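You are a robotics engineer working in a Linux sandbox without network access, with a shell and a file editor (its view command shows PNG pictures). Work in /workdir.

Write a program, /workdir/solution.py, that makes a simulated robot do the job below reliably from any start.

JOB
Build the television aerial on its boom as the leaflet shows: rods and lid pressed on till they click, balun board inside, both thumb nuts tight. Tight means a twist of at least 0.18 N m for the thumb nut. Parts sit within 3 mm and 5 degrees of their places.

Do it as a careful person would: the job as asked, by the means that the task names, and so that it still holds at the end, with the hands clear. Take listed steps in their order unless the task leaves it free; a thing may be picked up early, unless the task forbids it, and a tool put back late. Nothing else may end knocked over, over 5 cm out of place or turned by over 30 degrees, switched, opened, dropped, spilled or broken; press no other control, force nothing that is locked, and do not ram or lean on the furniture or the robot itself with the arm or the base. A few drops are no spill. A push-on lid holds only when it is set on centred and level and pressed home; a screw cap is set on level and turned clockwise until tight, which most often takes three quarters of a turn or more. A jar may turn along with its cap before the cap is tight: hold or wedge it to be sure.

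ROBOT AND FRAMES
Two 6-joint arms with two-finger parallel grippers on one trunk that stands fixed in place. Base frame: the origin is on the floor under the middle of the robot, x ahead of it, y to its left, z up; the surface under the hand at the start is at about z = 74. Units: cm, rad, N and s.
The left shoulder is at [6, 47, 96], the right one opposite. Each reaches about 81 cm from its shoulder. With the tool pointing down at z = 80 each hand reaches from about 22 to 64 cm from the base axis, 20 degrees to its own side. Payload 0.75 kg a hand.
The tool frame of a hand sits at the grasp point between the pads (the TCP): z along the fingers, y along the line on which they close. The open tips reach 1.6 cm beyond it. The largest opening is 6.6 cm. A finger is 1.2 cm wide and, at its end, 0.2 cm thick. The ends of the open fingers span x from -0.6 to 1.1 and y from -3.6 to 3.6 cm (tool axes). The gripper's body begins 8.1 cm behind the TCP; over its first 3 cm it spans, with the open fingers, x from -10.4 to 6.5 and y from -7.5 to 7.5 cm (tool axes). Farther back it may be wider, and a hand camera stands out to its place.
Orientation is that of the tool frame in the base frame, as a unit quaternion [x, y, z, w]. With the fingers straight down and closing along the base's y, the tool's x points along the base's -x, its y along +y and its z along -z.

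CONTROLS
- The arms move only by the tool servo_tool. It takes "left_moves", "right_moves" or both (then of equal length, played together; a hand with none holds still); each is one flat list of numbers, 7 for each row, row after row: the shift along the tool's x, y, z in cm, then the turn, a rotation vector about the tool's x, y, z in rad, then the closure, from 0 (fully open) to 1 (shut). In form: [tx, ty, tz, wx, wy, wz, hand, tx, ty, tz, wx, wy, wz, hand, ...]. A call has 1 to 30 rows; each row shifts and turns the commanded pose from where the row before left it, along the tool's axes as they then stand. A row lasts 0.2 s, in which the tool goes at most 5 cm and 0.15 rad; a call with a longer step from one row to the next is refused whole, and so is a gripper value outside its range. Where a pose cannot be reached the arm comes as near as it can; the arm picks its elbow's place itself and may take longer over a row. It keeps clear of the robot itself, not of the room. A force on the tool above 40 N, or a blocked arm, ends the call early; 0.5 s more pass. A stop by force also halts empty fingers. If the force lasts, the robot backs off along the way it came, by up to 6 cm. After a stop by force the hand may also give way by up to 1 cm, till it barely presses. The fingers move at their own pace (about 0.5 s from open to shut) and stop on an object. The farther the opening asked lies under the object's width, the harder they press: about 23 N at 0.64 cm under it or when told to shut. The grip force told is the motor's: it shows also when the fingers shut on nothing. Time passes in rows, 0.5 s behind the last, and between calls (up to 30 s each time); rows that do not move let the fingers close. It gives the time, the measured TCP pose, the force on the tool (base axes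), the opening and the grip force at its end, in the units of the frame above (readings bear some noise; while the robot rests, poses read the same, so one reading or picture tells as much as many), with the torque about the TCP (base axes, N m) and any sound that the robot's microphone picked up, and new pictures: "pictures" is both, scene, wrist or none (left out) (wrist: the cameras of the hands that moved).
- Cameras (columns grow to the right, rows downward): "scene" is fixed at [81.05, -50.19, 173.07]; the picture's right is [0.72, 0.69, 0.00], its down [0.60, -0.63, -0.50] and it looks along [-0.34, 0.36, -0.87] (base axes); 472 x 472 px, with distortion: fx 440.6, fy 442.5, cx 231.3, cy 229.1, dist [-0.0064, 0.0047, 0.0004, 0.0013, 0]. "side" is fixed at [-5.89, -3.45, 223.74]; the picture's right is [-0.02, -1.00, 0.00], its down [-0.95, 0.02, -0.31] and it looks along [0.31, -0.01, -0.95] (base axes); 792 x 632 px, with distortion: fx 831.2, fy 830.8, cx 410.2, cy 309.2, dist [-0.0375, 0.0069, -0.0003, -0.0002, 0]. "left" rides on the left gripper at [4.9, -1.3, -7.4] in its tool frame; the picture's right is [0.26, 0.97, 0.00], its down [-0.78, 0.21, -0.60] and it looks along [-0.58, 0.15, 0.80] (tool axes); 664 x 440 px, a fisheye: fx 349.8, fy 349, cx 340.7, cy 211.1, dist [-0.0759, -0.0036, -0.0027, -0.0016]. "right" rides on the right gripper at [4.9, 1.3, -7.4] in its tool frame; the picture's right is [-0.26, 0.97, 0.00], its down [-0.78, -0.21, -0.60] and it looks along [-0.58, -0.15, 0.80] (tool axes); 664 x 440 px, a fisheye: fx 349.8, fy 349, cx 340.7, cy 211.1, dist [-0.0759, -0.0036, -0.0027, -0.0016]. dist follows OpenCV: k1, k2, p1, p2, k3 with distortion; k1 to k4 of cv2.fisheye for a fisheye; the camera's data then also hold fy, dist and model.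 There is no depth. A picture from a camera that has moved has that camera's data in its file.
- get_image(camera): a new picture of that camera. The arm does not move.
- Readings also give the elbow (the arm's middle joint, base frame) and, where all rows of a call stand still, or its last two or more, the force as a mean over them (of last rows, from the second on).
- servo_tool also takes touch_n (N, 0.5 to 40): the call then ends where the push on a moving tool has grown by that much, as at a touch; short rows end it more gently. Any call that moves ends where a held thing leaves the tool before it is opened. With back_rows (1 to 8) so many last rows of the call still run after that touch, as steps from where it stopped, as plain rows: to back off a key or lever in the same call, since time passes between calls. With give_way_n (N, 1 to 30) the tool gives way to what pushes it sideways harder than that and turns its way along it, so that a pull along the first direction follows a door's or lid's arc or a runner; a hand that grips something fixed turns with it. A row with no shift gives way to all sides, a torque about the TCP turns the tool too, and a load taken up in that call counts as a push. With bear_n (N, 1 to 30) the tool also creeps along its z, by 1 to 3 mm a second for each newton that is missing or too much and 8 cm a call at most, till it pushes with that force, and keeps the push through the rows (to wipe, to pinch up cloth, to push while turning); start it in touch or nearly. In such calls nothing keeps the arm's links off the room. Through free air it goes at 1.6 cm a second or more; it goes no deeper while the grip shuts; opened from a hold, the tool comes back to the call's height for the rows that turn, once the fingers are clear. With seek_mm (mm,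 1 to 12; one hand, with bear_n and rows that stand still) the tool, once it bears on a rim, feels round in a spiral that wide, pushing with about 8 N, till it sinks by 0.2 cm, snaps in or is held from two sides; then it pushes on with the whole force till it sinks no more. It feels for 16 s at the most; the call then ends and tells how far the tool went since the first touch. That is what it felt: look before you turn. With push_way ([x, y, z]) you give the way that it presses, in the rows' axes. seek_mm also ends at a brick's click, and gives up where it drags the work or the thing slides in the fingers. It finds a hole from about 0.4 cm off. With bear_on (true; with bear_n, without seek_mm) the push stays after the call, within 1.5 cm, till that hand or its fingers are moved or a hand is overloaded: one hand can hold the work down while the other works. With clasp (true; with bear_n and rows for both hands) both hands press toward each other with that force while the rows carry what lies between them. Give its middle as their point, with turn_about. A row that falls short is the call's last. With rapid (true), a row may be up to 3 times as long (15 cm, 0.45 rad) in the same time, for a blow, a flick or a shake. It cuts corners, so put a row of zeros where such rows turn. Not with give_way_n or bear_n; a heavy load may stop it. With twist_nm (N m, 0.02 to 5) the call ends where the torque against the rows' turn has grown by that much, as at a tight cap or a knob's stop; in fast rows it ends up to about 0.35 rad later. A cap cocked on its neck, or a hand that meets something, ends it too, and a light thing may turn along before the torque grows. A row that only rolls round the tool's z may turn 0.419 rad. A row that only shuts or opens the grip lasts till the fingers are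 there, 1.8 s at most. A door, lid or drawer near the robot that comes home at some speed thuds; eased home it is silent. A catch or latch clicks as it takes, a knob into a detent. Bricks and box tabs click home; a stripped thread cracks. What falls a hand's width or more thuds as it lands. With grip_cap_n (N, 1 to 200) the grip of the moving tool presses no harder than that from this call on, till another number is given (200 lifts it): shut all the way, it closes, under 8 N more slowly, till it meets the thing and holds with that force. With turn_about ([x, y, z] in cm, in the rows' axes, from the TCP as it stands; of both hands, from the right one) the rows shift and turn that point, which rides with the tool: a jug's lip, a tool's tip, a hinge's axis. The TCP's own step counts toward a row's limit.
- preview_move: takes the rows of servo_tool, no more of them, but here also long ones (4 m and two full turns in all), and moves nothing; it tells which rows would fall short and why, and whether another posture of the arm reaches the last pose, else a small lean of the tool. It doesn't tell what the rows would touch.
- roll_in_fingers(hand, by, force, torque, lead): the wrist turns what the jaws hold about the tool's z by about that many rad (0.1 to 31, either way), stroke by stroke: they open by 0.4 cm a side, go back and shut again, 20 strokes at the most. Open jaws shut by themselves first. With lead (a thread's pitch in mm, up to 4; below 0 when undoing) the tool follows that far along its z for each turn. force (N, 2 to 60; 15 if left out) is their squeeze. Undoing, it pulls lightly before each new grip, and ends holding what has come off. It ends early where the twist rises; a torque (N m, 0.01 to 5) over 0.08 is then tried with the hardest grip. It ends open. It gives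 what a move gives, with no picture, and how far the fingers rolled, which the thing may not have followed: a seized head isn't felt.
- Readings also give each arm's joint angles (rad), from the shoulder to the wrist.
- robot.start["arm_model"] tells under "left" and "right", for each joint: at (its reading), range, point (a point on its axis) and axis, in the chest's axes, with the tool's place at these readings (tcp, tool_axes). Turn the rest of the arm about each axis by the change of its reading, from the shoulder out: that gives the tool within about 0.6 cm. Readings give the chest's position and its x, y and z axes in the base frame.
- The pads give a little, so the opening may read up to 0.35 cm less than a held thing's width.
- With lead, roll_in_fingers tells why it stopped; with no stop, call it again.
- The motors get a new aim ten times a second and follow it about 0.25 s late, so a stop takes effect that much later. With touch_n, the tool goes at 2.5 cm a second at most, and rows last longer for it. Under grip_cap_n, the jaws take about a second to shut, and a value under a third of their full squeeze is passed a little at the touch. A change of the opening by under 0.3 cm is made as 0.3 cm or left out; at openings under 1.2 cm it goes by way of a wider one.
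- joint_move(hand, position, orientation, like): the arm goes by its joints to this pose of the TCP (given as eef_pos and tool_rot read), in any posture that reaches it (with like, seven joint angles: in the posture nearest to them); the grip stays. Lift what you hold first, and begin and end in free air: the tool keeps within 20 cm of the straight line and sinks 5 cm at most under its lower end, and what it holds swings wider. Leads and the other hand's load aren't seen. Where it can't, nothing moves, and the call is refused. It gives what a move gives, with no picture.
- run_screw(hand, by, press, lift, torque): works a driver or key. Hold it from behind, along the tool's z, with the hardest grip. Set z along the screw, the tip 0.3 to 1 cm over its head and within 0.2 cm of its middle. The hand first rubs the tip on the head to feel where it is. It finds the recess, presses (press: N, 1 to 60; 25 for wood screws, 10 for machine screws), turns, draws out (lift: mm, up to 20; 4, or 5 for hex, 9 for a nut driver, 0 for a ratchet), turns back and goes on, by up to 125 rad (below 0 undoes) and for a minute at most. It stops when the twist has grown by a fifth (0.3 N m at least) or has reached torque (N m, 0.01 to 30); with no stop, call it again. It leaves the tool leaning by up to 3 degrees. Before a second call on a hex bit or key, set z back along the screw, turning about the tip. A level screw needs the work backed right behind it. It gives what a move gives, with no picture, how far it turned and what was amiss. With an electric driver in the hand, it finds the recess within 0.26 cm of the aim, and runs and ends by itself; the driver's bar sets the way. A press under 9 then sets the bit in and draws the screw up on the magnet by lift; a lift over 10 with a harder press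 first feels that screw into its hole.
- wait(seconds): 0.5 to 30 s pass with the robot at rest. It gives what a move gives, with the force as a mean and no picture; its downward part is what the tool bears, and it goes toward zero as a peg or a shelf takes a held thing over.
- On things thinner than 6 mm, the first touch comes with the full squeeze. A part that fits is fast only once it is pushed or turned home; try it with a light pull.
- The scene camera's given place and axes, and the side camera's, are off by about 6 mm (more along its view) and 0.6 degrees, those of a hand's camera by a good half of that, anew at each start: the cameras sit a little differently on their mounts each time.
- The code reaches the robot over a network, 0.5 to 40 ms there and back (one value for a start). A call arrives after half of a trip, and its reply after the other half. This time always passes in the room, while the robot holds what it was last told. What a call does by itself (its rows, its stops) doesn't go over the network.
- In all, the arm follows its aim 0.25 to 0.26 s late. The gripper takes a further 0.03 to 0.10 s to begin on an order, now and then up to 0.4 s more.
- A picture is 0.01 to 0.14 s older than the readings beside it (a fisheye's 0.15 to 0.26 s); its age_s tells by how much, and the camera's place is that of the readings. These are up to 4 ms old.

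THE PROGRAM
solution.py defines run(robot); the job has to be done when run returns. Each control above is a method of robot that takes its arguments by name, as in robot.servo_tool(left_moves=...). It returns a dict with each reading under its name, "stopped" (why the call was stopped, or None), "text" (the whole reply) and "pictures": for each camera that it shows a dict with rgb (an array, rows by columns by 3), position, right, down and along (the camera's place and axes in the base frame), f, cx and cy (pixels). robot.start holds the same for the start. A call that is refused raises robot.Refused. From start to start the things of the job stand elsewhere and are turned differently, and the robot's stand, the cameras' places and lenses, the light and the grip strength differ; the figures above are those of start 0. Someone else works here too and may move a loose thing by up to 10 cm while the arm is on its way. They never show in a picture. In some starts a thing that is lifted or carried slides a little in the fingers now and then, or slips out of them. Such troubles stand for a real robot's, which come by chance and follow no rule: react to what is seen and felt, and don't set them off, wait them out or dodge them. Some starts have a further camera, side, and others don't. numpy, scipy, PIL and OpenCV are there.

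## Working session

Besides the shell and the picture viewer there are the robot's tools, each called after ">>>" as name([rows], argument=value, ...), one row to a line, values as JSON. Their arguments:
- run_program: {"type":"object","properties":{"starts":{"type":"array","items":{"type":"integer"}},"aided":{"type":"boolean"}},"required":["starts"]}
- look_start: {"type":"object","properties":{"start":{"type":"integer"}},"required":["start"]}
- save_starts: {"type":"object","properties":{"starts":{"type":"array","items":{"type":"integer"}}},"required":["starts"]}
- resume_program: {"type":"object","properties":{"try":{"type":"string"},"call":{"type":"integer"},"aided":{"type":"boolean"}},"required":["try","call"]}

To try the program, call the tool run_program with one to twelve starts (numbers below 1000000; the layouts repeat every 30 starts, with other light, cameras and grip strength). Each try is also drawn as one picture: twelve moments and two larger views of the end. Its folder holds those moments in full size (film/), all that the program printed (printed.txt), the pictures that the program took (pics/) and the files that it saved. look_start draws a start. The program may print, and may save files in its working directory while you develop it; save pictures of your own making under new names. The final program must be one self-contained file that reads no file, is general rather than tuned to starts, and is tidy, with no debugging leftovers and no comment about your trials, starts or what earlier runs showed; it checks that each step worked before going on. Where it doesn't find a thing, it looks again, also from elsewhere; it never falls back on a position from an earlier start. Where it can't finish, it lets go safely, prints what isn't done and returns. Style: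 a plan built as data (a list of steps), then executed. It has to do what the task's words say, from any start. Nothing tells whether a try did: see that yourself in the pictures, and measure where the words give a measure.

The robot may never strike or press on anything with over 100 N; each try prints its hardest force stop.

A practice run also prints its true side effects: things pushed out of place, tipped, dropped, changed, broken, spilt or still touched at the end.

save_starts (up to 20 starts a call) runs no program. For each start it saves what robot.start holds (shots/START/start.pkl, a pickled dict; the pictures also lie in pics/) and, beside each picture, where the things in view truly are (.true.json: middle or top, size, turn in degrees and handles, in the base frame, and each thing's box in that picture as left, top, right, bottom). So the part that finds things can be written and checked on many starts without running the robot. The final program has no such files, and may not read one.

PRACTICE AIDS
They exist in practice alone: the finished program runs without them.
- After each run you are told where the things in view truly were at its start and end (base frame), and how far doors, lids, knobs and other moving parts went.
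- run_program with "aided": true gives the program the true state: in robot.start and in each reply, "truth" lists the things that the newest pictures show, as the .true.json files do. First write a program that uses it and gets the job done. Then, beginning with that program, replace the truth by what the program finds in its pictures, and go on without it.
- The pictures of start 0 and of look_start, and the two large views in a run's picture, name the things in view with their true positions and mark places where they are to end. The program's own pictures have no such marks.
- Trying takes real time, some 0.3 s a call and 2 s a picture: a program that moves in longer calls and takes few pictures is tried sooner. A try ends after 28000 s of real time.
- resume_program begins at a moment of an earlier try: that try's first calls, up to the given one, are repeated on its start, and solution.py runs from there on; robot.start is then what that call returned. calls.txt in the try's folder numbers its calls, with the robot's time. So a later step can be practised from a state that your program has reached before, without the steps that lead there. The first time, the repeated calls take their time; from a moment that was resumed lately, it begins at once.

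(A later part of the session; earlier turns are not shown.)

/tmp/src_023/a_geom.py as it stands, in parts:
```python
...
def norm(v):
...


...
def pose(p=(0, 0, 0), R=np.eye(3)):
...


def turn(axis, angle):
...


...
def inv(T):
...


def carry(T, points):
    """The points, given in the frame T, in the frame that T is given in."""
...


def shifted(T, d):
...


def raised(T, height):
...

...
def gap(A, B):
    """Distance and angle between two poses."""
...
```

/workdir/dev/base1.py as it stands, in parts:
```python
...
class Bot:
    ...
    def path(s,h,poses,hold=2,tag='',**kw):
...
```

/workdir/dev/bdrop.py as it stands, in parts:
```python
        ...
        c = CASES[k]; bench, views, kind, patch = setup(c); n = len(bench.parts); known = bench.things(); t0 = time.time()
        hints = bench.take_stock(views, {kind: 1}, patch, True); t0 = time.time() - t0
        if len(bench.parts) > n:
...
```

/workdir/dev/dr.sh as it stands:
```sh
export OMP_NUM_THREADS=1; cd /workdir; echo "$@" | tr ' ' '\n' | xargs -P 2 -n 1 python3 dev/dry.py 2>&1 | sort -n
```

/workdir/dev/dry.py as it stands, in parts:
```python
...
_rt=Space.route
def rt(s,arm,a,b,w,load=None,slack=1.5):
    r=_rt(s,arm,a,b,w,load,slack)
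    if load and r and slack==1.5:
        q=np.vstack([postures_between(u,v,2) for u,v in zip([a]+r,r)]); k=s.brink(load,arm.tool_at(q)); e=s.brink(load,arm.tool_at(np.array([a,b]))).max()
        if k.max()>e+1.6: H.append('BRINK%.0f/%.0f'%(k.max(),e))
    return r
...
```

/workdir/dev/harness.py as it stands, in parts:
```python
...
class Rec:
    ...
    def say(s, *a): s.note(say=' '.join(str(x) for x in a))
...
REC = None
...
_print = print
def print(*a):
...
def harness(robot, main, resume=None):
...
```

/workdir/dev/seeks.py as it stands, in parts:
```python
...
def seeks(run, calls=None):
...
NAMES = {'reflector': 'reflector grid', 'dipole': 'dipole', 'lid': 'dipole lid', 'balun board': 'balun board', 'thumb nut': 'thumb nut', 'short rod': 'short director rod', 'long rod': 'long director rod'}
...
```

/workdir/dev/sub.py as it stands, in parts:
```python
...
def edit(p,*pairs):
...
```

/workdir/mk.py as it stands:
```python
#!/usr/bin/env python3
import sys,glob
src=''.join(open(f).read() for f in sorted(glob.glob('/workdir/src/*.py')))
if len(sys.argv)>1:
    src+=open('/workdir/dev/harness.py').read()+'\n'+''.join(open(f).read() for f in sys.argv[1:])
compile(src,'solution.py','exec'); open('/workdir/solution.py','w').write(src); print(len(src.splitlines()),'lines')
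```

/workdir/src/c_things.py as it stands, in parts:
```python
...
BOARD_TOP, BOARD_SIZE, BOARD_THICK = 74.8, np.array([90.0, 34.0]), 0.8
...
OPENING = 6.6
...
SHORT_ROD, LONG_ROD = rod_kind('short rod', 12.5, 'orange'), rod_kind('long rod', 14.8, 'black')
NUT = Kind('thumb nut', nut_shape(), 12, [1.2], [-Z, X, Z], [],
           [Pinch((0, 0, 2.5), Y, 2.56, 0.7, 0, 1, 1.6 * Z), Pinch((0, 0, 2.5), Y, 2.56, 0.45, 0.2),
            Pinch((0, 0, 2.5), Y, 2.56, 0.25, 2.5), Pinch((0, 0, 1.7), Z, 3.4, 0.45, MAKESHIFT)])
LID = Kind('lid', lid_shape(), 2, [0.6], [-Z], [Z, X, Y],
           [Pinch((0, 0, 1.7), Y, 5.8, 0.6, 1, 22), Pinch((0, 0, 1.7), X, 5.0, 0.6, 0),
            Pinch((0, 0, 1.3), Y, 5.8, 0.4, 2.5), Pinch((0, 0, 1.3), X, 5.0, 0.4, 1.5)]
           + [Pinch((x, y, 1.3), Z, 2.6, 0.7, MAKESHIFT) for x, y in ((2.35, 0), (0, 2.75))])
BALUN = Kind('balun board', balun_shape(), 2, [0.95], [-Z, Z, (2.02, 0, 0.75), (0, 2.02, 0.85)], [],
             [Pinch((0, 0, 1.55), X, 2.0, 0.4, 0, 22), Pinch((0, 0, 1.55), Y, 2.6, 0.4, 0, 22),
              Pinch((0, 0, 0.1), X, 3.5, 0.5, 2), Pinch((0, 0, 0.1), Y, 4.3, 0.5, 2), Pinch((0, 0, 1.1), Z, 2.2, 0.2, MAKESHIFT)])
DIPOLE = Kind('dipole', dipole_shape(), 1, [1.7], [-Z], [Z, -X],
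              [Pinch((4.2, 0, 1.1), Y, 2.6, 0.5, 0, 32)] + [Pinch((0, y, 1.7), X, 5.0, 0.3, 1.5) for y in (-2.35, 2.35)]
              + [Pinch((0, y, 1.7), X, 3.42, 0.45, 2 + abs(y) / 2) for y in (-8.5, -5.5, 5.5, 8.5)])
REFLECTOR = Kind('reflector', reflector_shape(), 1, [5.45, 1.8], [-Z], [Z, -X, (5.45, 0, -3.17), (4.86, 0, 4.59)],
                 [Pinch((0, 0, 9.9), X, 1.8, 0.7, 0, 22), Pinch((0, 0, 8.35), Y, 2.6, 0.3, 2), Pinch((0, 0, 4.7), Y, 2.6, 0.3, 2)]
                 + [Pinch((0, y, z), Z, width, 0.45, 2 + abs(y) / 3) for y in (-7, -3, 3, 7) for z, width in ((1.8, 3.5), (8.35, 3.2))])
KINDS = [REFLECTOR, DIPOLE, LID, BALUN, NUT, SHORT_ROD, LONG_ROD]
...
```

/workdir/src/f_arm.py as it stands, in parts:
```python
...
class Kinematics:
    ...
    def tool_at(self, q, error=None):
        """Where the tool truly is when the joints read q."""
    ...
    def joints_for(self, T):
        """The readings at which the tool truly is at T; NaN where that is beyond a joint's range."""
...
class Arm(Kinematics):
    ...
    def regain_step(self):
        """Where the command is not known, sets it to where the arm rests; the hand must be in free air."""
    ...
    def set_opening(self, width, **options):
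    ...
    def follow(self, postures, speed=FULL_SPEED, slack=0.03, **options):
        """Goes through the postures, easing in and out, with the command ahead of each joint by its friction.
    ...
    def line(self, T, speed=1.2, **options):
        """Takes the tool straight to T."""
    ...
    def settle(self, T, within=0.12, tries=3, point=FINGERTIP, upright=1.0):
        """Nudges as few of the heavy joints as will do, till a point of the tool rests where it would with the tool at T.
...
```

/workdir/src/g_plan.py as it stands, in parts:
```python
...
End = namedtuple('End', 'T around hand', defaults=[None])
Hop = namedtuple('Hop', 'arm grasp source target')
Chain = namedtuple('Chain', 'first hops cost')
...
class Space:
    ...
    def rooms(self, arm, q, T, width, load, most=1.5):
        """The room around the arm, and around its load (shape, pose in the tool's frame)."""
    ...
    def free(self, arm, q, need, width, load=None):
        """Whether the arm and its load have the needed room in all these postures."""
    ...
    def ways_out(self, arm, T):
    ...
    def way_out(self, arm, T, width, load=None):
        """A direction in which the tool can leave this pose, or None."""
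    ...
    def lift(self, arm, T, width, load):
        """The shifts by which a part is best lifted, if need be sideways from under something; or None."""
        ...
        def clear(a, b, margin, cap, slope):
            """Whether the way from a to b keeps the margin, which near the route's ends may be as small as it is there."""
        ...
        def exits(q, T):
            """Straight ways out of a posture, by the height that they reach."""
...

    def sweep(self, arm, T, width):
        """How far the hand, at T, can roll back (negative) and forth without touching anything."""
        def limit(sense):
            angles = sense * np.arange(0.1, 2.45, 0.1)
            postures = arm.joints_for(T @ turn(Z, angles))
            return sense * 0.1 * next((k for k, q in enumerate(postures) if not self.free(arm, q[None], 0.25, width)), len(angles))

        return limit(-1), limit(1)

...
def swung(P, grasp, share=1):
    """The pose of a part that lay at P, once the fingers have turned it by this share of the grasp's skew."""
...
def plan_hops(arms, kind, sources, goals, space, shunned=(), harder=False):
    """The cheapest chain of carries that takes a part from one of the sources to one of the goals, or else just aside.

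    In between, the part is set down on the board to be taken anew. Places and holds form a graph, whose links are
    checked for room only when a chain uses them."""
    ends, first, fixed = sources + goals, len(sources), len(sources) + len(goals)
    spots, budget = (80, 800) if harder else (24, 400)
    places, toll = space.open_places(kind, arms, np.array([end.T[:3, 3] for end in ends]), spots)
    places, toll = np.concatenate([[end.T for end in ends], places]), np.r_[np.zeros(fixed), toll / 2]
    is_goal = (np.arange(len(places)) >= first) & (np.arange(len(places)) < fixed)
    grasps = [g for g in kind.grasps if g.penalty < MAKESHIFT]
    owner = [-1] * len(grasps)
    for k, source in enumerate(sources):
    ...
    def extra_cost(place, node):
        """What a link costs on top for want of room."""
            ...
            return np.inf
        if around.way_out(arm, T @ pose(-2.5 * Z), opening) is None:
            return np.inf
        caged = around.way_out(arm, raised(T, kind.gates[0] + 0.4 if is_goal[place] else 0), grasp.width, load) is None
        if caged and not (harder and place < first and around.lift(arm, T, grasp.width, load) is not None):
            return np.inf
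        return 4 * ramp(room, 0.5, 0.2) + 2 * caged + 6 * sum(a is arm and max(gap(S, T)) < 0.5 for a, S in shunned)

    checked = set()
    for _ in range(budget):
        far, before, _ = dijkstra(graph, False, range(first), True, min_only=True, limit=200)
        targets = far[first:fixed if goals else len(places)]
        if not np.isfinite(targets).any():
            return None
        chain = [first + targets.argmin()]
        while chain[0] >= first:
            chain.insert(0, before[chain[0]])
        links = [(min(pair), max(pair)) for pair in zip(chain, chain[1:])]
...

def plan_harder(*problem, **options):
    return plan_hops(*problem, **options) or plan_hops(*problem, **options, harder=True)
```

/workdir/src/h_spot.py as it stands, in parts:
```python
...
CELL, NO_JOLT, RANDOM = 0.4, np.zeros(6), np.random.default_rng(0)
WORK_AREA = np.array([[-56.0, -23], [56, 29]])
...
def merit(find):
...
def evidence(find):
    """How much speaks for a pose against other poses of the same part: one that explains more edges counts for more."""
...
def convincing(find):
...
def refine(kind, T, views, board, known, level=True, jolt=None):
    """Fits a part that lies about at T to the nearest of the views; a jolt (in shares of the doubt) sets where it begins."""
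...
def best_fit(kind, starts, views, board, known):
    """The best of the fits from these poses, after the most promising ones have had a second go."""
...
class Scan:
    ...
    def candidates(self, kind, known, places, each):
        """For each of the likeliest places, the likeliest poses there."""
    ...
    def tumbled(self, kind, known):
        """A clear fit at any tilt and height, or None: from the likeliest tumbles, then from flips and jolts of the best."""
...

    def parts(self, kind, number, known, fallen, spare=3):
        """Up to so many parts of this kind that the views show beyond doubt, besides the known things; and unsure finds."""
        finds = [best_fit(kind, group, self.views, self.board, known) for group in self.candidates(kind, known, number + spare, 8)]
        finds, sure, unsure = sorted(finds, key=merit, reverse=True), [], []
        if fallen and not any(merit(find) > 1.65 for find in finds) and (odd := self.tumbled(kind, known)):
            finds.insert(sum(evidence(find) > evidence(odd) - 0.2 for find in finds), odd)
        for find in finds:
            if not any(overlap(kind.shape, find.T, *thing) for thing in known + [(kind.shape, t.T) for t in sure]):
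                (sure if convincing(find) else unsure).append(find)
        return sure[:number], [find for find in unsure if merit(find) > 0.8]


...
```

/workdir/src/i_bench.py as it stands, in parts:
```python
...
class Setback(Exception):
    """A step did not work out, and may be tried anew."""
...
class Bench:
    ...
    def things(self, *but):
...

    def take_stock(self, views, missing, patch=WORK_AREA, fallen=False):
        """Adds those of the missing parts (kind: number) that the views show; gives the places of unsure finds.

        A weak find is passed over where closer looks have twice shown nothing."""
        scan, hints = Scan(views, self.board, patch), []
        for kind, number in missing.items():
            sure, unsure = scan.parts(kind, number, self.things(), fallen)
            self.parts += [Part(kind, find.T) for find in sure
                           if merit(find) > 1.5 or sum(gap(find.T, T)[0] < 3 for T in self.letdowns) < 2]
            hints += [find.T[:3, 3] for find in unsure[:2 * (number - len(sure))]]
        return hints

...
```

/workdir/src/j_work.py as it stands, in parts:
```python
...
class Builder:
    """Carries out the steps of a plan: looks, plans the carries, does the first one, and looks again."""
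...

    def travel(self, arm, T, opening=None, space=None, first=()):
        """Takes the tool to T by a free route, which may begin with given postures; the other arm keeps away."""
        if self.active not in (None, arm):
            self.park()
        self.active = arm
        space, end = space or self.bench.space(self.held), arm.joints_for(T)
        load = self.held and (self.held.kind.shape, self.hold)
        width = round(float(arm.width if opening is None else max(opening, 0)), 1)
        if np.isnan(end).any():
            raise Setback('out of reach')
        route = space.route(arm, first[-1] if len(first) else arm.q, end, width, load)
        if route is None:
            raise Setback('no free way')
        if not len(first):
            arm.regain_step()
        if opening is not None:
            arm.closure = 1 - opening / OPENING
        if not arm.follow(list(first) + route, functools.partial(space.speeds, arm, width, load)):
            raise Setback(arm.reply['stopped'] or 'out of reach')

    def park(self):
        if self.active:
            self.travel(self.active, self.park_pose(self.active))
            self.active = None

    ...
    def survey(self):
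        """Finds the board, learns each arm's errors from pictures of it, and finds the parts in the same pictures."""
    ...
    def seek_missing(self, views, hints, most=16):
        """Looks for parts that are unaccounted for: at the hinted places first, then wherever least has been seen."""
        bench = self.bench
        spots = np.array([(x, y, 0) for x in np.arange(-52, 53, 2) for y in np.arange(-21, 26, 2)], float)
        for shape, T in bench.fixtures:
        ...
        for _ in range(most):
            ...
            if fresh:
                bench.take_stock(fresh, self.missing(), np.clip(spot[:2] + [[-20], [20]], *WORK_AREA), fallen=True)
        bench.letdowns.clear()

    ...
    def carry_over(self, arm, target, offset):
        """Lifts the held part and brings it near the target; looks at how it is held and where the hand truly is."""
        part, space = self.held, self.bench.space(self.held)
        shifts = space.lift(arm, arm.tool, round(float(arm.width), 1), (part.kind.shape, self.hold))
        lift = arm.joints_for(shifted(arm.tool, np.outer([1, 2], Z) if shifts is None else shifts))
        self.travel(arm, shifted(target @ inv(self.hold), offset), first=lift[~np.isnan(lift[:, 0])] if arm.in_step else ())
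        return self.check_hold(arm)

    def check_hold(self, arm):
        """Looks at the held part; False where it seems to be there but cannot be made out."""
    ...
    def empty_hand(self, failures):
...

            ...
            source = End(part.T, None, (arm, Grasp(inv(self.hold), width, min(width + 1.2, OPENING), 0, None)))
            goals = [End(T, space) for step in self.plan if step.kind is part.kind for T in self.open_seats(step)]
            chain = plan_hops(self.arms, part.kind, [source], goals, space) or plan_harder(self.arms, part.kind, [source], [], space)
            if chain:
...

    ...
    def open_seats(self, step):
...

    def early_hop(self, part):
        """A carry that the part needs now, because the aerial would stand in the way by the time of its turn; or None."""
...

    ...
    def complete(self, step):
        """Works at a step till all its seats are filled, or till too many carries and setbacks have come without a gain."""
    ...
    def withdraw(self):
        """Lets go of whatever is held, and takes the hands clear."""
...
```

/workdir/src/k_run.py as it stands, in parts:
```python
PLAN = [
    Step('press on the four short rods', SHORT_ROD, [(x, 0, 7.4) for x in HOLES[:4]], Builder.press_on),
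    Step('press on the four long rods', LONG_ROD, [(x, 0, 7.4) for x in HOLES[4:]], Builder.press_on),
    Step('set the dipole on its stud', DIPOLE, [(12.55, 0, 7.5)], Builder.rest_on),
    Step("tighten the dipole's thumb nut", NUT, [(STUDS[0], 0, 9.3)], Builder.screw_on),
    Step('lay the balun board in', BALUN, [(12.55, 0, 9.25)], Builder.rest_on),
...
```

```bash
cd /workdir && cat > /tmp/e1.py <<'EOF'
import sys; sys.path.append('/workdir/dev')
from sub import edit
edit('g',
(('''        least = np.minimum(self.rooms(arm, arm.joints_for(T), T, width, load), 0.3) - 0.03
''','''        ways = list(carry(turn(Z'''),
'''        least = np.minimum(self.rooms(arm, arm.joints_for(T), T, width, load), 0.3) - 0.03
        for height in (3, 6):
            shifts = np.outer(np.arange(1, height + 1), Z)
            if (self.free(arm, arm.joints_for(shifted(T, shifts)), least - [0, 0.12], width, load)
                    and self.way_out(arm, raised(T, height), width, load) is not None):
                return shifts
'''),
('''"""The shifts by which a part is best lifted, if need be sideways from under something; or None."""''',
 '''"""The shifts by which a part is best lifted, if need be off a seat or sideways from under something; or None."""'''),
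(('''        def exits(q, T):''','''        if tight[1][1].min() < -0.1:'''),
'''        def exits(q, T):
            """Ways out of a posture, by the height that they reach: straight ones, and at a second try ones that bend upward."""
            found, gone = [(T[2, 3], [q])], np.arange(3, 28, 3)
            for way, bend in itertools.product(self.ways_out(arm, T), (27, 6, 12)[:1 if slack < 2 else 3]):
                knots = [q]
                for length in gone:
                    P = shifted(T, min(length, bend) * way + max(length - bend, 0) * Z)
                    if not clear(knots[-1], arm.joints_for(P), 1.1, 0.35, 0.07):
                        break
                    knots = knots + [arm.joints_for(P)]
                    if bend == 27 or length > bend:
                        found.append((P[2, 3], knots))
            return found

'''),
('''if load and slack < 10 else None''','''if slack < (10 if load else 2) else None'''),
)
EOF
python3 /tmp/e1.py; export OMP_NUM_THREADS=1; python3 /tmp/i.py 032_start139:904 032_start133:378 032_start133:703 2>&1 | grep -v "^\[ *-\?[01]\.[0-9]* .*\] \["
```

```text
032_start139 [(895, 'advance'), (904, 'hold'), (905, 'hold'), (912, 'advance')]
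[('right', array([ 50., -45.,  76.]), 30), ('right', array([ 46., -46.,  75.]), 49), ('right', array([ 45., -33.,  78.]), 0)]
start q [-0.09  0.55  1.95  0.88  0.56 -1.77] rooms [0.87 0.12] way [0.93 0.   0.37] lift [[0.93 0.   0.37]
 [1.86 0.   0.74]]
end q [ 0.18  0.7   1.53 -0.58  1.19  2.31] rooms [1.5 1.5] way [-0.15  0.01  0.99]
route 11 1.5 s
route None 2.7 s
032_start133 [(370, 'advance'), (378, 'hold'), (379, 'hold'), (386, 'advance')]
[('left', array([ 34., -23.,  75.]), 59), ('right', array([ 46., -20.,  82.]), 9)]
start q [ 1.04  0.8   1.77 -1.16  1.15  2.48] rooms [0.38 0.06] way None lift None
end q [ 1.1   0.87  1.5   2.61  0.29 -2.71] rooms [0.71 1.5 ] way [-0.28  0.65  0.71]
route None 1.5 s
route None 1.6 s
032_start133 [(692, 'advance'), (696, 'advance'), (703, 'hold'), (704, 'hold')]
[('right', array([ 38., -37.,  75.]), 39), ('right', array([ 46., -29.,  78.]), 0)]
start q [0.25 0.4  1.84 0.46 0.85 1.53] rooms [ 0.52 -0.08] way None lift [[0. 0. 1.]
 [0. 0. 2.]
 [0. 0. 3.]
 [0. 0. 4.]
 [0. 0. 5.]
 [0. 0. 6.]]
end q [0.02 0.13 2.58 1.73 0.45 0.73] rooms [1.5 1.5] way [-0.14 -0.04  0.99]
route None 1.5 s
route 6 0.3 s
```

```bash
cd /workdir && cat > /tmp/e2.py <<'EOF'
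import sys; sys.path.append('/workdir/dev')
from sub import edit
edit('g',
('''    def sweep(self, arm, T, width):''',
'''    def haul(self, arm, start, end, width, load):
        """A route that first lifts the load off whatever it lies on."""
        T = arm.tool_at(start)
        shifts = self.lift(arm, T, width, load)
        first = [q for q in arm.joints_for(shifted(T, np.outer([1, 2], Z) if shifts is None else shifts)) if not np.isnan(q[0])]
        rest = first and self.route(arm, first[-1], end, width, load)
        return first + rest if rest else self.route(arm, start, end, width, load)

    def sweep(self, arm, T, width):'''),
('''    checked only when a chain uses them''' if 0 else '''    checked for room only when a chain uses them."""''','''    checked for room only when a chain uses them; the first carry is checked for a route as well."""'''),
(('''    checked = set()
''','''def plan_harder'''),
'''    def passable(place, node, target):
        arm, grasp = parts(node)
        P = np.array([swung(places[place], grasp), raised(places[target], kind.gates[0] + 1 if is_goal[target] else 0.3)])
        q = arm.joints_for(P @ grasp.T)
        return not np.isnan(q).any() and (sources[place].around or space).haul(arm, *q, grasp.width, (kind.shape, inv(grasp.T)))

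    checked, dead_ends = set(), []
    for _ in range(budget):
        far, before, _ = dijkstra(graph, False, range(first), True, min_only=True, limit=200)
        targets = far[first:fixed if goals else len(places)]
        if not np.isfinite(targets).any():
            return None
        chain = [first + targets.argmin()]
        while chain[0] >= first:
            chain.insert(0, before[chain[0]])
        links = [(min(pair), max(pair)) for pair in zip(chain, chain[1:])]
        fresh = [link for link in sorted(links) if link not in checked]
        for link in fresh:
            checked.add(link)
            graph[link] += extra_cost(*link)
        if fresh:
            continue
        if len(dead_ends) > 7 or chain[:3] in dead_ends or passable(*chain[:3]):
            hops = [Hop(*parts(node), places[a], places[b]) for a, node, b in zip(chain[::2], chain[1::2], chain[2::2])]
            return Chain(chain[0], hops, far[chain[-1]])
        dead_ends.append(chain[:3])
        graph[links[0]] += 4
        graph[links[1]] += 20
    return None


'''),
)
edit('j',
(('''    def travel(self''','''    def park(self)'''),
'''    def travel(self, arm, T, opening=None, space=None):
        """Takes the tool to T by a free route; the other arm keeps away."""
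        if self.active not in (None, arm):
            self.park()
        self.active = arm
        space, end = space or self.bench.space(self.held), arm.joints_for(T)
        load = self.held and (self.held.kind.shape, self.hold)
        width = round(float(arm.width if opening is None else max(opening, 0)), 1)
        if np.isnan(end).any():
            raise Setback('out of reach')
        route = (space.haul if load else space.route)(arm, arm.q, end, width, load)
        if route is None:
            raise Setback('no free way')
        arm.regain_step()
        if opening is not None:
            arm.closure = 1 - opening / OPENING
        if not arm.follow(route, functools.partial(space.speeds, arm, width, load)):
            raise Setback(arm.reply['stopped'] or 'out of reach')

'''),
(('''        part, space = self.held, self.bench.space(self.held)
        shifts =''','''        return self.check_hold(arm)
'''),
'''        self.travel(arm, shifted(target @ inv(self.hold), offset))
'''),
('''            goals = [End(T, space) for step in self.plan if step.kind is part.kind for T in self.open_seats(step)]
''','''            goals = [End(T, space) for T in self.vacancies(part.kind)]
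'''),
('''    def early_hop(self, part):''','''    def vacancies(self, kind):
        return [T for step in self.plan if step.kind is kind for T in self.open_seats(step)]

    def early_hop(self, part):'''),
('''np.clip(spot[:2] + [[-20], [20]], *WORK_AREA), fallen=True)''','''np.clip(spot[:2] + [[-20], [20]], *WORK_AREA), self.vacancies)'''),
)
edit('i',
('''patch=WORK_AREA, fallen=False):
        """Adds those of the missing parts (kind: number) that the views show; gives the places of unsure finds.

        A weak find is passed over where closer looks have twice shown nothing."""''',
'''patch=WORK_AREA, vacancies=None):
        """Adds those of the missing parts (kind: number) that the views show; gives the places of unsure finds.

        With vacancies (the open seats of a kind), the parts may have fallen anywhere, also onto those. A weak find is
        passed over where closer looks have twice shown nothing."""'''),
('''            sure, unsure = scan.parts(kind, number, self.things(), fallen)
''','''            sure, unsure = scan.parts(kind, number, self.things(), vacancies(kind) if vacancies else [])
'''),
)
edit('h',
(('''    def parts(self, kind, number''','''        for find in finds:
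            if not any(overlap'''),
'''    def seated(self, kind, known, seats):
        """A clear fit on or just over one of the seats, or None."""
        rough = [refine(kind, raised(T, height), self.views, self.board, known, False, NO_JOLT)
                 for T in seats for height in [0] + kind.gates]
        finds = [refine(kind, find.T, self.views, self.board, known, False, NO_JOLT) for find in rough if merit(find) > 0.9]
        return max((find for find in finds if convincing(find) and find.support > 0.67 and merit(find) > 1.35), key=evidence, default=None)

    def parts(self, kind, number, known, seats, spare=3):
        """Up to so many parts of this kind that the views show beyond doubt, besides the known things; and unsure finds.

        Where open seats are given, a part may have fallen: onto one of them, or into any attitude."""
        finds = [best_fit(kind, group, self.views, self.board, known) for group in self.candidates(kind, known, number + spare, 8)]
        finds, sure, unsure = sorted(finds, key=merit, reverse=True), [], []
        if seats and not any(merit(find) > 1.65 for find in finds):
            odd, seated = self.tumbled(kind, known), self.seated(kind, known, seats)
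            if seated and not (odd and evidence(odd) > evidence(seated) + 0.1):
                sure.append(seated)
            elif odd:
                finds.insert(sum(evidence(find) > evidence(odd) - 0.2 for find in finds), odd)
'''),
)
EOF
cp src/h_spot.py /tmp/h_spot.bak; python3 /tmp/e2.py; grep -n "fallen\|first=" src/*.py dev/*.py | head; cat dev/seeks.py
```

```text
src/h_spot.py:264:        Where open seats are given, a part may have fallen: onto one of them, or into any attitude."""
src/i_bench.py:130:        With vacancies (the open seats of a kind), the parts may have fallen anywhere, also onto those. A weak find is
# seeks.py RUN[:call]... : redo logged searches (two fresh views + take_stock); draws the finds
exec(open('/workdir/dev/lib.py').read())
def notes(e):
    N = {}
    for n in e['notes']: N.update(n)
    return N
WANT = {k: sum(len(s.seats) for s in PLAN if s.kind is k) for k in KINDS}
def seeks(run, calls=None):
    L = pickle.load(open('/workdir/runs/%s/log.pkl' % run, 'rb')); seen = False
    for i, e in enumerate(L):
        if not any(n.get('say', '').startswith('stock') for n in e['notes']): continue
        if not seen and 'start' in L[0]['call'] and L[0]['r'].get('t', 0) < 1: seen = True; continue
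        if calls and i not in calls: continue
        js = [j for j in range(max(0, i - 6), i + 1) if 'camera' in notes(L[j]) and len(notes(L[j])['things']) < 14][-2:]
        if len(js) == 2 and any(n.get('say', '').startswith('stock') for n in L[js[0]]['notes']): js = js[1:]
        views = []
        for j in js:
            N = notes(L[j]); p = dict(L[j]['r']['pictures'][N['view']]); p['rgb'] = cv2.imdecode(p['rgb'], 1); v = View(p); v.camera = N['camera']
            v.opening = L[j]['r'][N['view'] + '_width']
            class A: seat = N['seat']
            Bench.mask_fingers(A, v); v.discount(N['board']); views.append(v)
        if not views: continue
        bench = make_bench(N['board'], N['leaflet']); bench.parts = [Part(KIND[k], T) for k, T in N['things']]
        missing = {k: n - sum(p.kind is k for p in bench.parts) for k, n in WANT.items()}; missing = {k: n for k, n in missing.items() if n > 0}
        c = inv(bench.board) @ views[0].camera @ pose(inv(N['seat'])[:3, :3] @ unit(5.4 * Z - N['seat'][:3, 3]) * 29)
        yield i, bench, views, missing, np.clip(c[:2, 3] + [[-20], [20]], *WORK_AREA), L[i]['r'].get('truth') or []
NAMES = {'reflector': 'reflector grid', 'dipole': 'dipole', 'lid': 'dipole lid', 'balun board': 'balun board', 'thumb nut': 'thumb nut', 'short rod': 'short director rod', 'long rod': 'long director rod'}
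if __name__ == '__main__':
    ims = []
    for a in sys.argv[1:]:
        if '=' in a: continue
        run, _, calls = a.partition(':')
        for i, bench, views, missing, patch, tr in seeks(run, calls and list(map(int, calls.split(',')))):
            n, t = len(bench.parts), time.time(); known = bench.things(); hints = bench.take_stock(views, missing, patch); out = []
            for p in bench.parts[n:]:
                f = refine(p.kind, p.T, views, bench.board, known, jolt=NO_JOLT); c = carry(p.T, p.kind.shape.centre); P = carry(p.T, p.kind.shape.corners)[:, 2]
                ts = [x for x in tr if x['name'] == NAMES[p.kind.name]]; x = min(ts, key=lambda x: norm(x['centre'] - c)) if ts else None
                out.append('%s %s tilt %.0f z %.1f-%.1f sup %.2f fill %.2f n %d | true %s' % (p.kind.name, c.round(1), angle(p.T[:3, 2], Z) / DEG, P.min(), P.max(), f.support, f.fill, f.edges, x and (x['centre'], x['tilt'], x['foot_top_z'])))
            _print(run, i, [k.name for k in missing], '%.1f s' % (time.time() - t), out or 'NONE %d hints' % len(hints), flush=True)
            for v in views:
                im = overlay(v, [(p.kind.shape, p.T) for p in bench.parts[n:]], 0.7, col=(0, 255, 255)); cv2.putText(im, '%s %d' % (run, i), (5, 20), 0, .5, (255, 255, 255), 2); ims.append(im)
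    if ims: mont(ims[:24], '/workdir/pics/m.png', 4)
```

```bash
cd /workdir && cat > dev/seated.py <<'EOF'
# seated.py RUN... : best fit on the open seats in logged searches, for every kind with an open seat
__name__='x'; exec(open('/workdir/dev/seeks.py').read())
for run in sys.argv[1:]:
    n=0
    for i, bench, views, missing, patch, tr in seeks(run):
        out=[]
        for kind in KINDS:
            seats=[bench.board@pose(s) for st in PLAN if st.kind is kind for s in st.seats]
            seats=[T for T in seats if not any(p.kind is kind and gap(p.T,T)[0]<1 for p in bench.parts)]
            if not seats: continue
            t=time.time(); known=bench.things()
            rough = [refine(kind, raised(T, height), views, bench.board, known, False, NO_JOLT) for T in seats for height in [0] + kind.gates]
            finds = [refine(kind, find.T, views, bench.board, known, False, NO_JOLT) for find in rough if merit(find) > 0.9]
            finds=[f for f in finds if f.edges>15 and f.support>.5]
            if finds:
                f=max(finds,key=evidence); c=carry(f.T,kind.shape.centre); ts=[x for x in tr if x['name']==NAMES[kind.name]]
                out.append('%s%s %s true-off %s'%(kind.name,'*' if kind in missing else '',np.round(f[1:],2), ts and '%.1f'%min(norm(x['centre']-c) for x in ts)))
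        n+=1
        if out: _print(run,i,out,flush=True)
    _print(run,n,'seeks',flush=True)
EOF
export OMP_NUM_THREADS=1; ls runs | grep -c . ; ls -d runs/03* runs/02[5-9]* | xargs -n1 basename | tr '\n' ' '
(timeout 500 python3 dev/seated.py 032_start125 032_start128 > /tmp/s1.txt 2>&1 &  timeout 500 python3 dev/seated.py 032_start133 032_start139 $(ls -d runs/030* runs/028* runs/027* | xargs -n1 basename) > /tmp/s2.txt 2>&1; wait); cat /tmp/s1.txt /tmp/s2.txt
```

```text
83
025_start30 025_start31 025_start33 025_start36 025_start37 025_start38 025_start41 025_start53 026_start33 027_start31 027_start38 027_start45 027_start53 027_start60 028_start81 028_start82 028_start84 028_start85 028_start86 029_start62 029_start65 029_start87 029_start88 029_start89 030_start112 030_start114 030_start117 030_start118 030_start119 031_start117 032_start125 032_start128 032_start133 032_start139 032_start125 129 ['dipole [ 0.58 15.27  0.76] true-off 50.7']
032_start125 671 ['balun board* [  0.59 134.94   0.44] true-off 3.2']
032_start125 681 ['balun board* [ 0.78 87.38  0.53] true-off 3.3']
032_start125 719 ['balun board* [ 0.9 19.1  0.5] true-off 3.3']
032_start125 727 ['balun board* [ 0.7  22.37  0.56] true-off 3.2']
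032_start125 773 ['balun board* [ 0.66 22.78  0.52] true-off 3.2']
032_start125 825 ['balun board* [ 0.94 53.26  0.49] true-off 3.2']
032_start125 839 ['balun board* [ 0.66 17.44  0.61] true-off 3.2']
032_start125 854 ['balun board* [ 0.67 22.07  0.7 ] true-off 3.2']
032_start125 869 ['balun board* [ 0.95 51.18  0.5 ] true-off 3.3']
032_start125 887 ['balun board* [ 0.77 95.41  0.44] true-off 3.2']
032_start125 905 ['balun board* [ 0.8  66.24  0.56] true-off 3.3']
032_start125 911 ['balun board* [  0.77 130.74   0.56] true-off 3.2']
032_start125 915 ['balun board* [  0.85 106.99   0.46] true-off 3.3']
032_start125 950 ['balun board* [ 0.67 17.43  0.63] true-off 3.2']
032_start125 998 ['balun board* [ 0.72 22.86  0.52] true-off 3.2']
032_start125 1061 ['balun board* [ 0.92 15.91  0.54] true-off 3.3']
032_start125 1075 ['balun board* [ 0.83 43.84  0.61] true-off 3.5']
032_start125 1103 ['balun board* [  0.91 135.29   0.54] true-off 3.3']
032_start125 1122 ['balun board* [ 0.82 33.6   0.4 ] true-off 3.3']
032_start125 100 seeks
032_start128 472 ['dipole* [  0.87 745.65   0.99] true-off 0.7']
032_start128 482 ['dipole* [  0.86 581.59   0.99] true-off 0.7']
032_start128 495 ['dipole* [  0.78 134.74   0.99] true-off 0.8']
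032_start128 500 ['dipole* [  0.83 200.73   0.98] true-off 0.6']
032_start128 506 ['dipole* [  0.85 688.12   0.98] true-off 0.6']
032_start128 660 ['balun board* [ 0.55 83.21  0.49] true-off 3.4']
032_start128 12 seeks
032_start133 447 ['dipole* [  0.63 754.47   0.85] true-off 0.9']
032_start133 648 ['lid* [  0.62 147.59   0.91] true-off 0.5']
032_start133 688 ['reflector* [  0.53 609.96   0.79] true-off 1.4']
032_start133 692 ['reflector* [  0.55 772.83   0.73] true-off 0.5']
032_start133 696 ['reflector* [  0.52 695.71   0.77] true-off 1.2']
032_start133 711 ['reflector* [  0.56 734.69   0.74] true-off 0.5']
032_start133 724 ['reflector* [  0.56 674.78   0.78] true-off 1.3']
032_start133 728 ['reflector* [  0.52 720.07   0.78] true-off 1.2']
032_start133 732 ['reflector* [  0.52 694.74   0.72] true-off 0.6']
032_start133 14 seeks
032_start139 13 seeks
027_start31 0 seeks
027_start38 2 seeks
027_start45 0 seeks
027_start53 4 seeks
027_start60 7 seeks
028_start81 0 seeks
028_start82 4 seeks
028_start84 1 seeks
028_start85 1 seeks
028_start86 0 seeks
030_start112 1 seeks
030_start114 2 seeks
030_start117 1 seeks
030_start118 4 seeks
030_start119 1 seeks
```

```bash
cd /workdir && export OMP_NUM_THREADS=1 && python3 dev/multi.py 032_start125:670,671,680,681,910,911 raw s=1 c=3; python3 - <<'EOF'
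import pickle
L=pickle.load(open('/workdir/runs/032_start125/log.pkl','rb'))
for i in (660,671,681,911):
    print(i,[ (x['name'],x['centre'],x['tilt']) for x in L[i]['r'].get('truth') or [] if x['name'] in('balun board','dipole','blue job board')])
EOF
```

```text
660 [('dipole', [46.0, -21.6, 83.7], 0), ('balun board', [38.0, 6.2, 75.9], 0), ('blue job board', [46.0, -7.5, 74.4], 0)]
671 [('dipole', [46.0, -21.6, 83.7], 0), ('balun board', [46.1, -19.9, 85.2], 0), ('blue job board', [46.0, -7.5, 74.4], 0)]
681 [('dipole', [46.0, -21.6, 83.7], 0), ('balun board', [46.1, -19.9, 85.2], 0), ('blue job board', [46.0, -7.5, 74.4], 0)]
911 [('dipole', [46.0, -21.6, 83.7], 0), ('balun board', [46.1, -19.9, 85.2], 0), ('blue job board', [46.0, -7.5, 74.4], 0)]Traceback (most recent call last):
  File "/workdir/dev/multi.py", line 8, in <module>
    im=shown(L[i-off],float(O.get('s',1)),crop='crop' in O and list(map(int,O['crop'].split(','))),things='raw' not in sys.argv).copy(); cv2.putText(im,'%s %d'%(run,i),(5,20),0,0.5,(255,255,255),2); ims.append(im)
       ~~~~~^^^^^^^^^^^^^^^^^^^^^^^^^^^^^^^^^^^^^^^^^^^^^^^^^^^^^^^^^^^^^^^^^^^^^^^^^^^^^^^^^^^^^^^^^^^^^^^^^^^^^^^^^^^^^^^^^^^^
  File "<string>", line 49, in shown
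IndexError: list index out of range
```

View /workdir/pics/m.png

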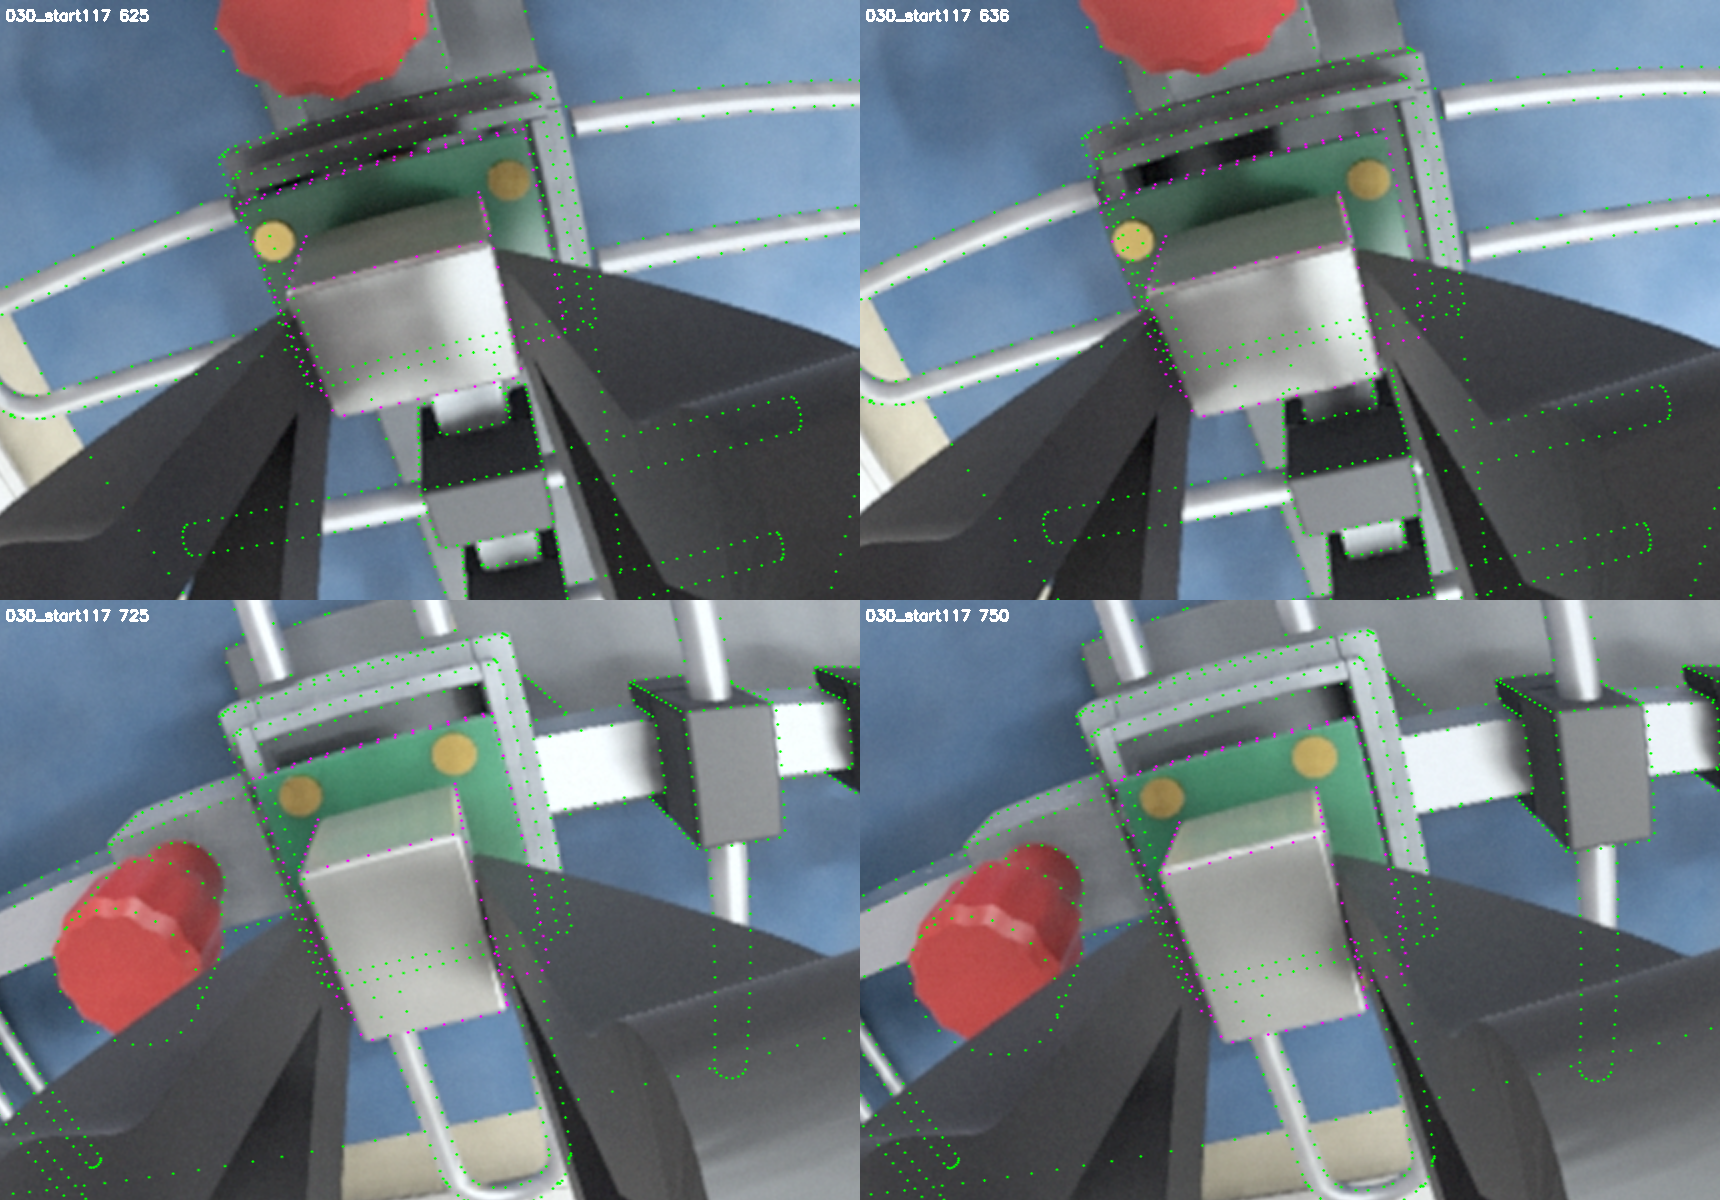

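```bash
cd /workdir && export OMP_NUM_THREADS=1 && python3 dev/multi.py 032_start125:671,681,911 032_start128:660 s=1 c=2; python3 - <<'EOF'
exec(open('/workdir/dev/lib.py').read())
for r in sorted(glob.glob('/workdir/runs/03[02]*')+glob.glob('/workdir/runs/028*')):
    S=pickle.load(open(r+'/states.pkl','rb')); s=S[min(S)]
    L=pickle.load(open(r+'/log.pkl','rb')); t=next(x for x in L[0]['r']['truth'] if x['name']=='blue job board')
    _print(r[-12:],s['board'][:3,3]-t['centre'],np.degrees(np.arctan2(s['board'][1,0],s['board'][0,0]))-t['yaw'])
EOF
```

```text
/028_start81 [-2.  -0.   0.4] 1.4210854715202004e-14
/028_start82 [1.16 1.48 0.4 ] 1.5
/028_start84 [ 1.  -1.   0.4] 1.4210854715202004e-14
/028_start85 [ 0.  -1.   0.4] 1.4210854715202004e-14
/028_start86 [ 0.  -0.5  0.4] 1.4210854715202004e-14
030_start112 [2.  1.  0.4] 1.4210854715202004e-14
030_start114 [0.5 0.5 0.4] 1.4210854715202004e-14
030_start117 [0.  0.  0.4] 1.4210854715202004e-14
030_start118 [-1.   0.5  0.4] 1.4210854715202004e-14
030_start119 [-0.5 -0.5  0.4] 1.4210854715202004e-14
032_start125 [ 2.5 -2.   0.4] 1.4210854715202004e-14
032_start128 [0.5 0.5 0.4] 1.4210854715202004e-14
032_start133 [-0.5 -0.   0.4] 1.4210854715202004e-14
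032_start139 [-1.5  0.5  0.4] 1.4210854715202004e-14
```

View /workdir/pics/m.png

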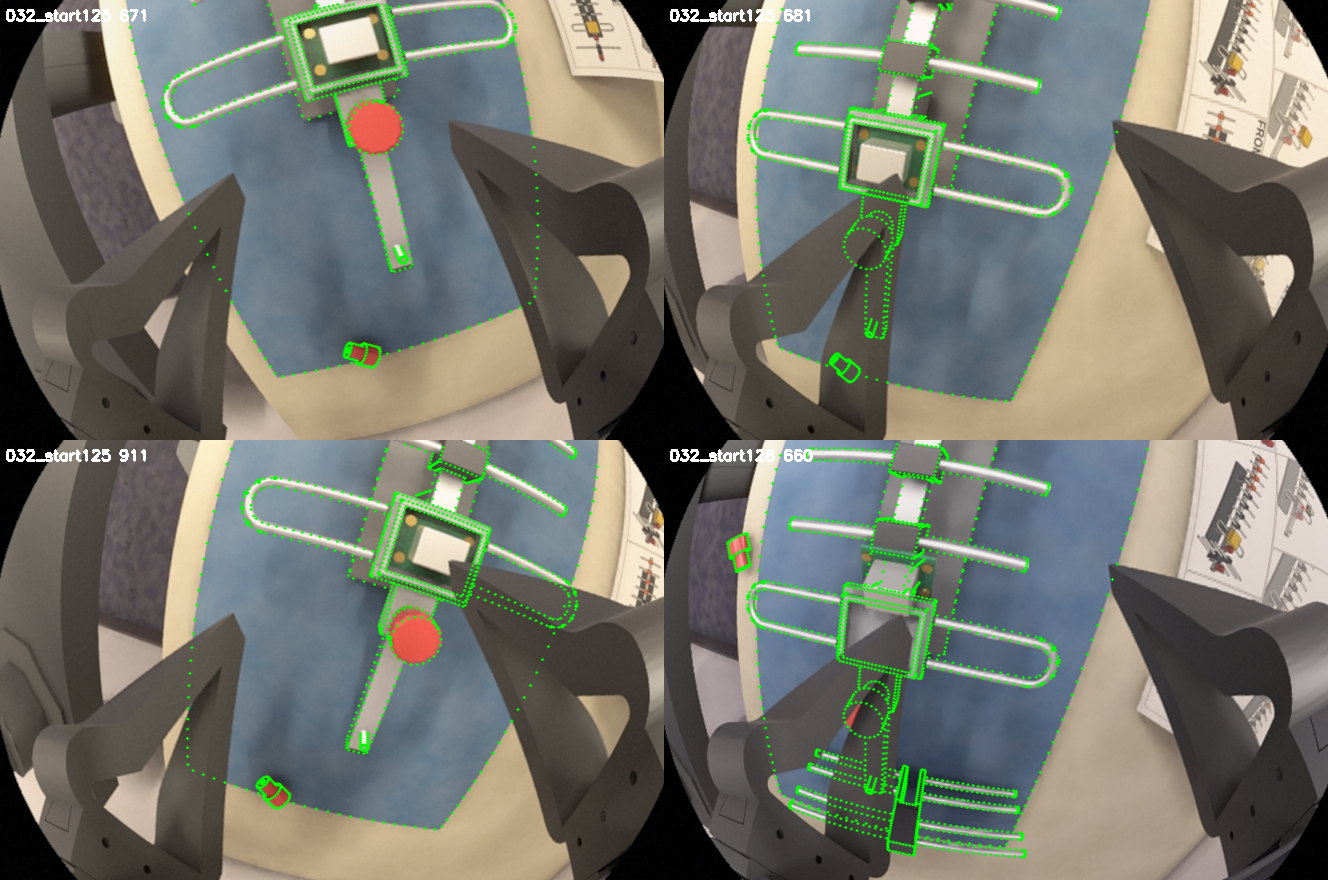

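```bash
cd /workdir && cat > /tmp/e3.py <<'EOF'
import sys; sys.path.append('/workdir/dev')
from sub import edit
edit('h',
('''        return max((find for find in finds if convincing(find) and find.support > 0.67 and merit(find) > 1.35), key=evidence, default=None)
''','''        return max((f for f in finds if f.support > 0.67 and f.fill > 0.4 and f.edges > 15 * kind.shape.radius), key=evidence, default=None)
'''))
EOF
python3 /tmp/e3.py; export OMP_NUM_THREADS=1
sed -i 's/patch, True); t0/patch, lambda kind: [T for T in (bench.board @ pose(s) for st in PLAN if st.kind is kind for s in st.seats) if not any(gap(p.T, T)[0] < 1 for p in bench.parts if p.kind is kind)]); t0/' dev/bdrop.py
sed -i 's/^def rt(s,arm,a,b,w,load=None,slack=1.5):/def rt(s,arm,a,b,w,load=None,slack=1.5):/' dev/dry.py
timeout 570 sh dev/dr.sh 13 19 3 4 5 8 9 10 2>&1 | cut -c1-330
```

```text
3 sim 1003 cpu 116 33 tR00 lR22 sR54 sL00* sR00 sL54 sL11* sR11 sR45 sR22* sR11 sL54 sL11* lR00* lR44* lR00 lR54 lR00* lR00 lR54 lR11* dL54 dR63* tR54 tR00* bL11 bR00* lL00 lR11* rR00* tR00 tR54 tR00* []
4 sim 1104 cpu 190 38 tR45 lR36m sL54 sL00* sR11 sL54 sL00* sR00 sR45 sL00* sR00 sR54 sR00 sR45 sL11* lR11* lL33m lR00* lR00 lR54 lR11* lR00 lR54 lR22* dL00 dL00 dL45 dR63* tR00* bL11 bR00* lL00 lR11* rR00* tR11* tR54 tR54 tR00* []
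5 sim 996 cpu 145 32 lL11 dL36 tR00 sL00 sL54 sL00* sR45 sL00* sR00 sR54 sL00* sR00 sR54 sL11* lR45 lR00* lL44m lR00* lL54 lL22* lR00 lR54 lR11* dR63* tR54 tR00* bR22* lL00 lR11* rR00* tR54 tR00* []
8 sim 924 cpu 116 29 tR00 sL00* sL00* sR11 sL00* sR00 sR45 sL00* lR00* lL11 lL11* lR00 lR54 lR11* lR22ms24 lR54 lR33* dL00 dL55 dR00* tL36 tR00* bL22 bR00* lL00 lR11* rR00* tR54 tR00* []
9 sim 1021 cpu 118 36 lL33m tL45 sR00 sL11* sR00 sR45 sL00* sL00 sL45 sL00* sL00 BRINK5/1 sL54 BRINK9/1 sL00* lR11* lR54 lL00* lR22 lR54 lR33* lL22m lL54 lR22 lL11* dL22 dR00* tR00* bL11 bR00* lL00 lR00* rR00* tR11 tR54 tR00* []
10 sim 1027 cpu 127 35 sR00 sR45 sL00* sR11 sR45 sL00* sL00 sL54 sL00* sL11 sL54 sL00* lL00* lR54 lR11* lR11m lR54 lR33* lR33m BRINK6/3 lR45 lL11* dL22 dR00* tR63 tR00* bL11 bR00* lL11 lR00* rR00* tR00* tR45 tR54 tR00* []
13 sim 926 cpu 82 31 lL11 dL33 sL54 sL00* sR45 sL00* sR45 sL00* sR00 sR45 sL11* lR00* lL45 lR11* lR44m lR11* lR11 lR36 lR22* dR11* tR11 tR54 tR00* bR22* lR22 BRINK2/0 lR00* rR00* tR11 tR54 tR00* []
19 sim 974 cpu 96 30 lR22 dL00 sR45 sL00* sL45 sL00* sR36 sL11* sR54 sR22* lR00* lR00 lR54 lR00* lR11 lR54 lR00* lL55m lR11* dL45 dR63* tR45 tR00* bL11 bR00* lL00 lR11* rR00* tR54 tR00* []
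```

```bash
cd /workdir && cat > dev/x_chaos2.py <<'EOF'
# last six steps only, with each part let fall once right over its seat
_carry_over = Builder.carry_over
def carry_over(self, arm, target, offset):
    kind = self.held.kind
    if target[2, 3] > BOARD_TOP + 3 and carry(inv(self.bench.board), target[:3, 3])[1] ** 2 < .01 and CHAOS.get(kind, 0) > 0:
        CHAOS[kind] -= 1
        if CHAOS[kind] == 0:
            d = np.r_[RND.normal(size=2) * .12, RND.uniform(-.5, .8)]
            _carry_over(self, arm, target, offset + d); arm.settle(shifted(target @ inv(self.hold), offset + d)); REC.say('DROP', kind.name, d)
            arm.set_opening(min(arm.width + 1.5, OPENING)); arm.line(raised(arm.tool, 5), 3); arm.set_opening(0)
            raise Setback('dropped on purpose')
    return _carry_over(self, arm, target, offset)
Builder.carry_over = carry_over
_early = Builder.early_hop
Builder.early_hop = lambda b, part: None if part.kind in (SHORT_ROD, LONG_ROD) else _early(b, part)
def main(robot):
    global CHAOS, RND
    RND = np.random.default_rng(int(abs(sum(robot.start['left_eef_pos'])) * 100)); robot.limit = 2000
    CHAOS = {k: 1 for k in (DIPOLE, BALUN, LID, REFLECTOR, NUT)}
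    b = Builder(robot, PLAN); b.survey(); b.plan = PLAN[2:]
    for step in b.plan:
        if not b.complete(step): print('Not done', step.what); break
    b.withdraw()
def run(robot): harness(robot, main)
EOF
./mk.py dev/x_chaos2.py; rm -rf old/src_033; cp -r src old/src_033
```

```text
2449 lines
```

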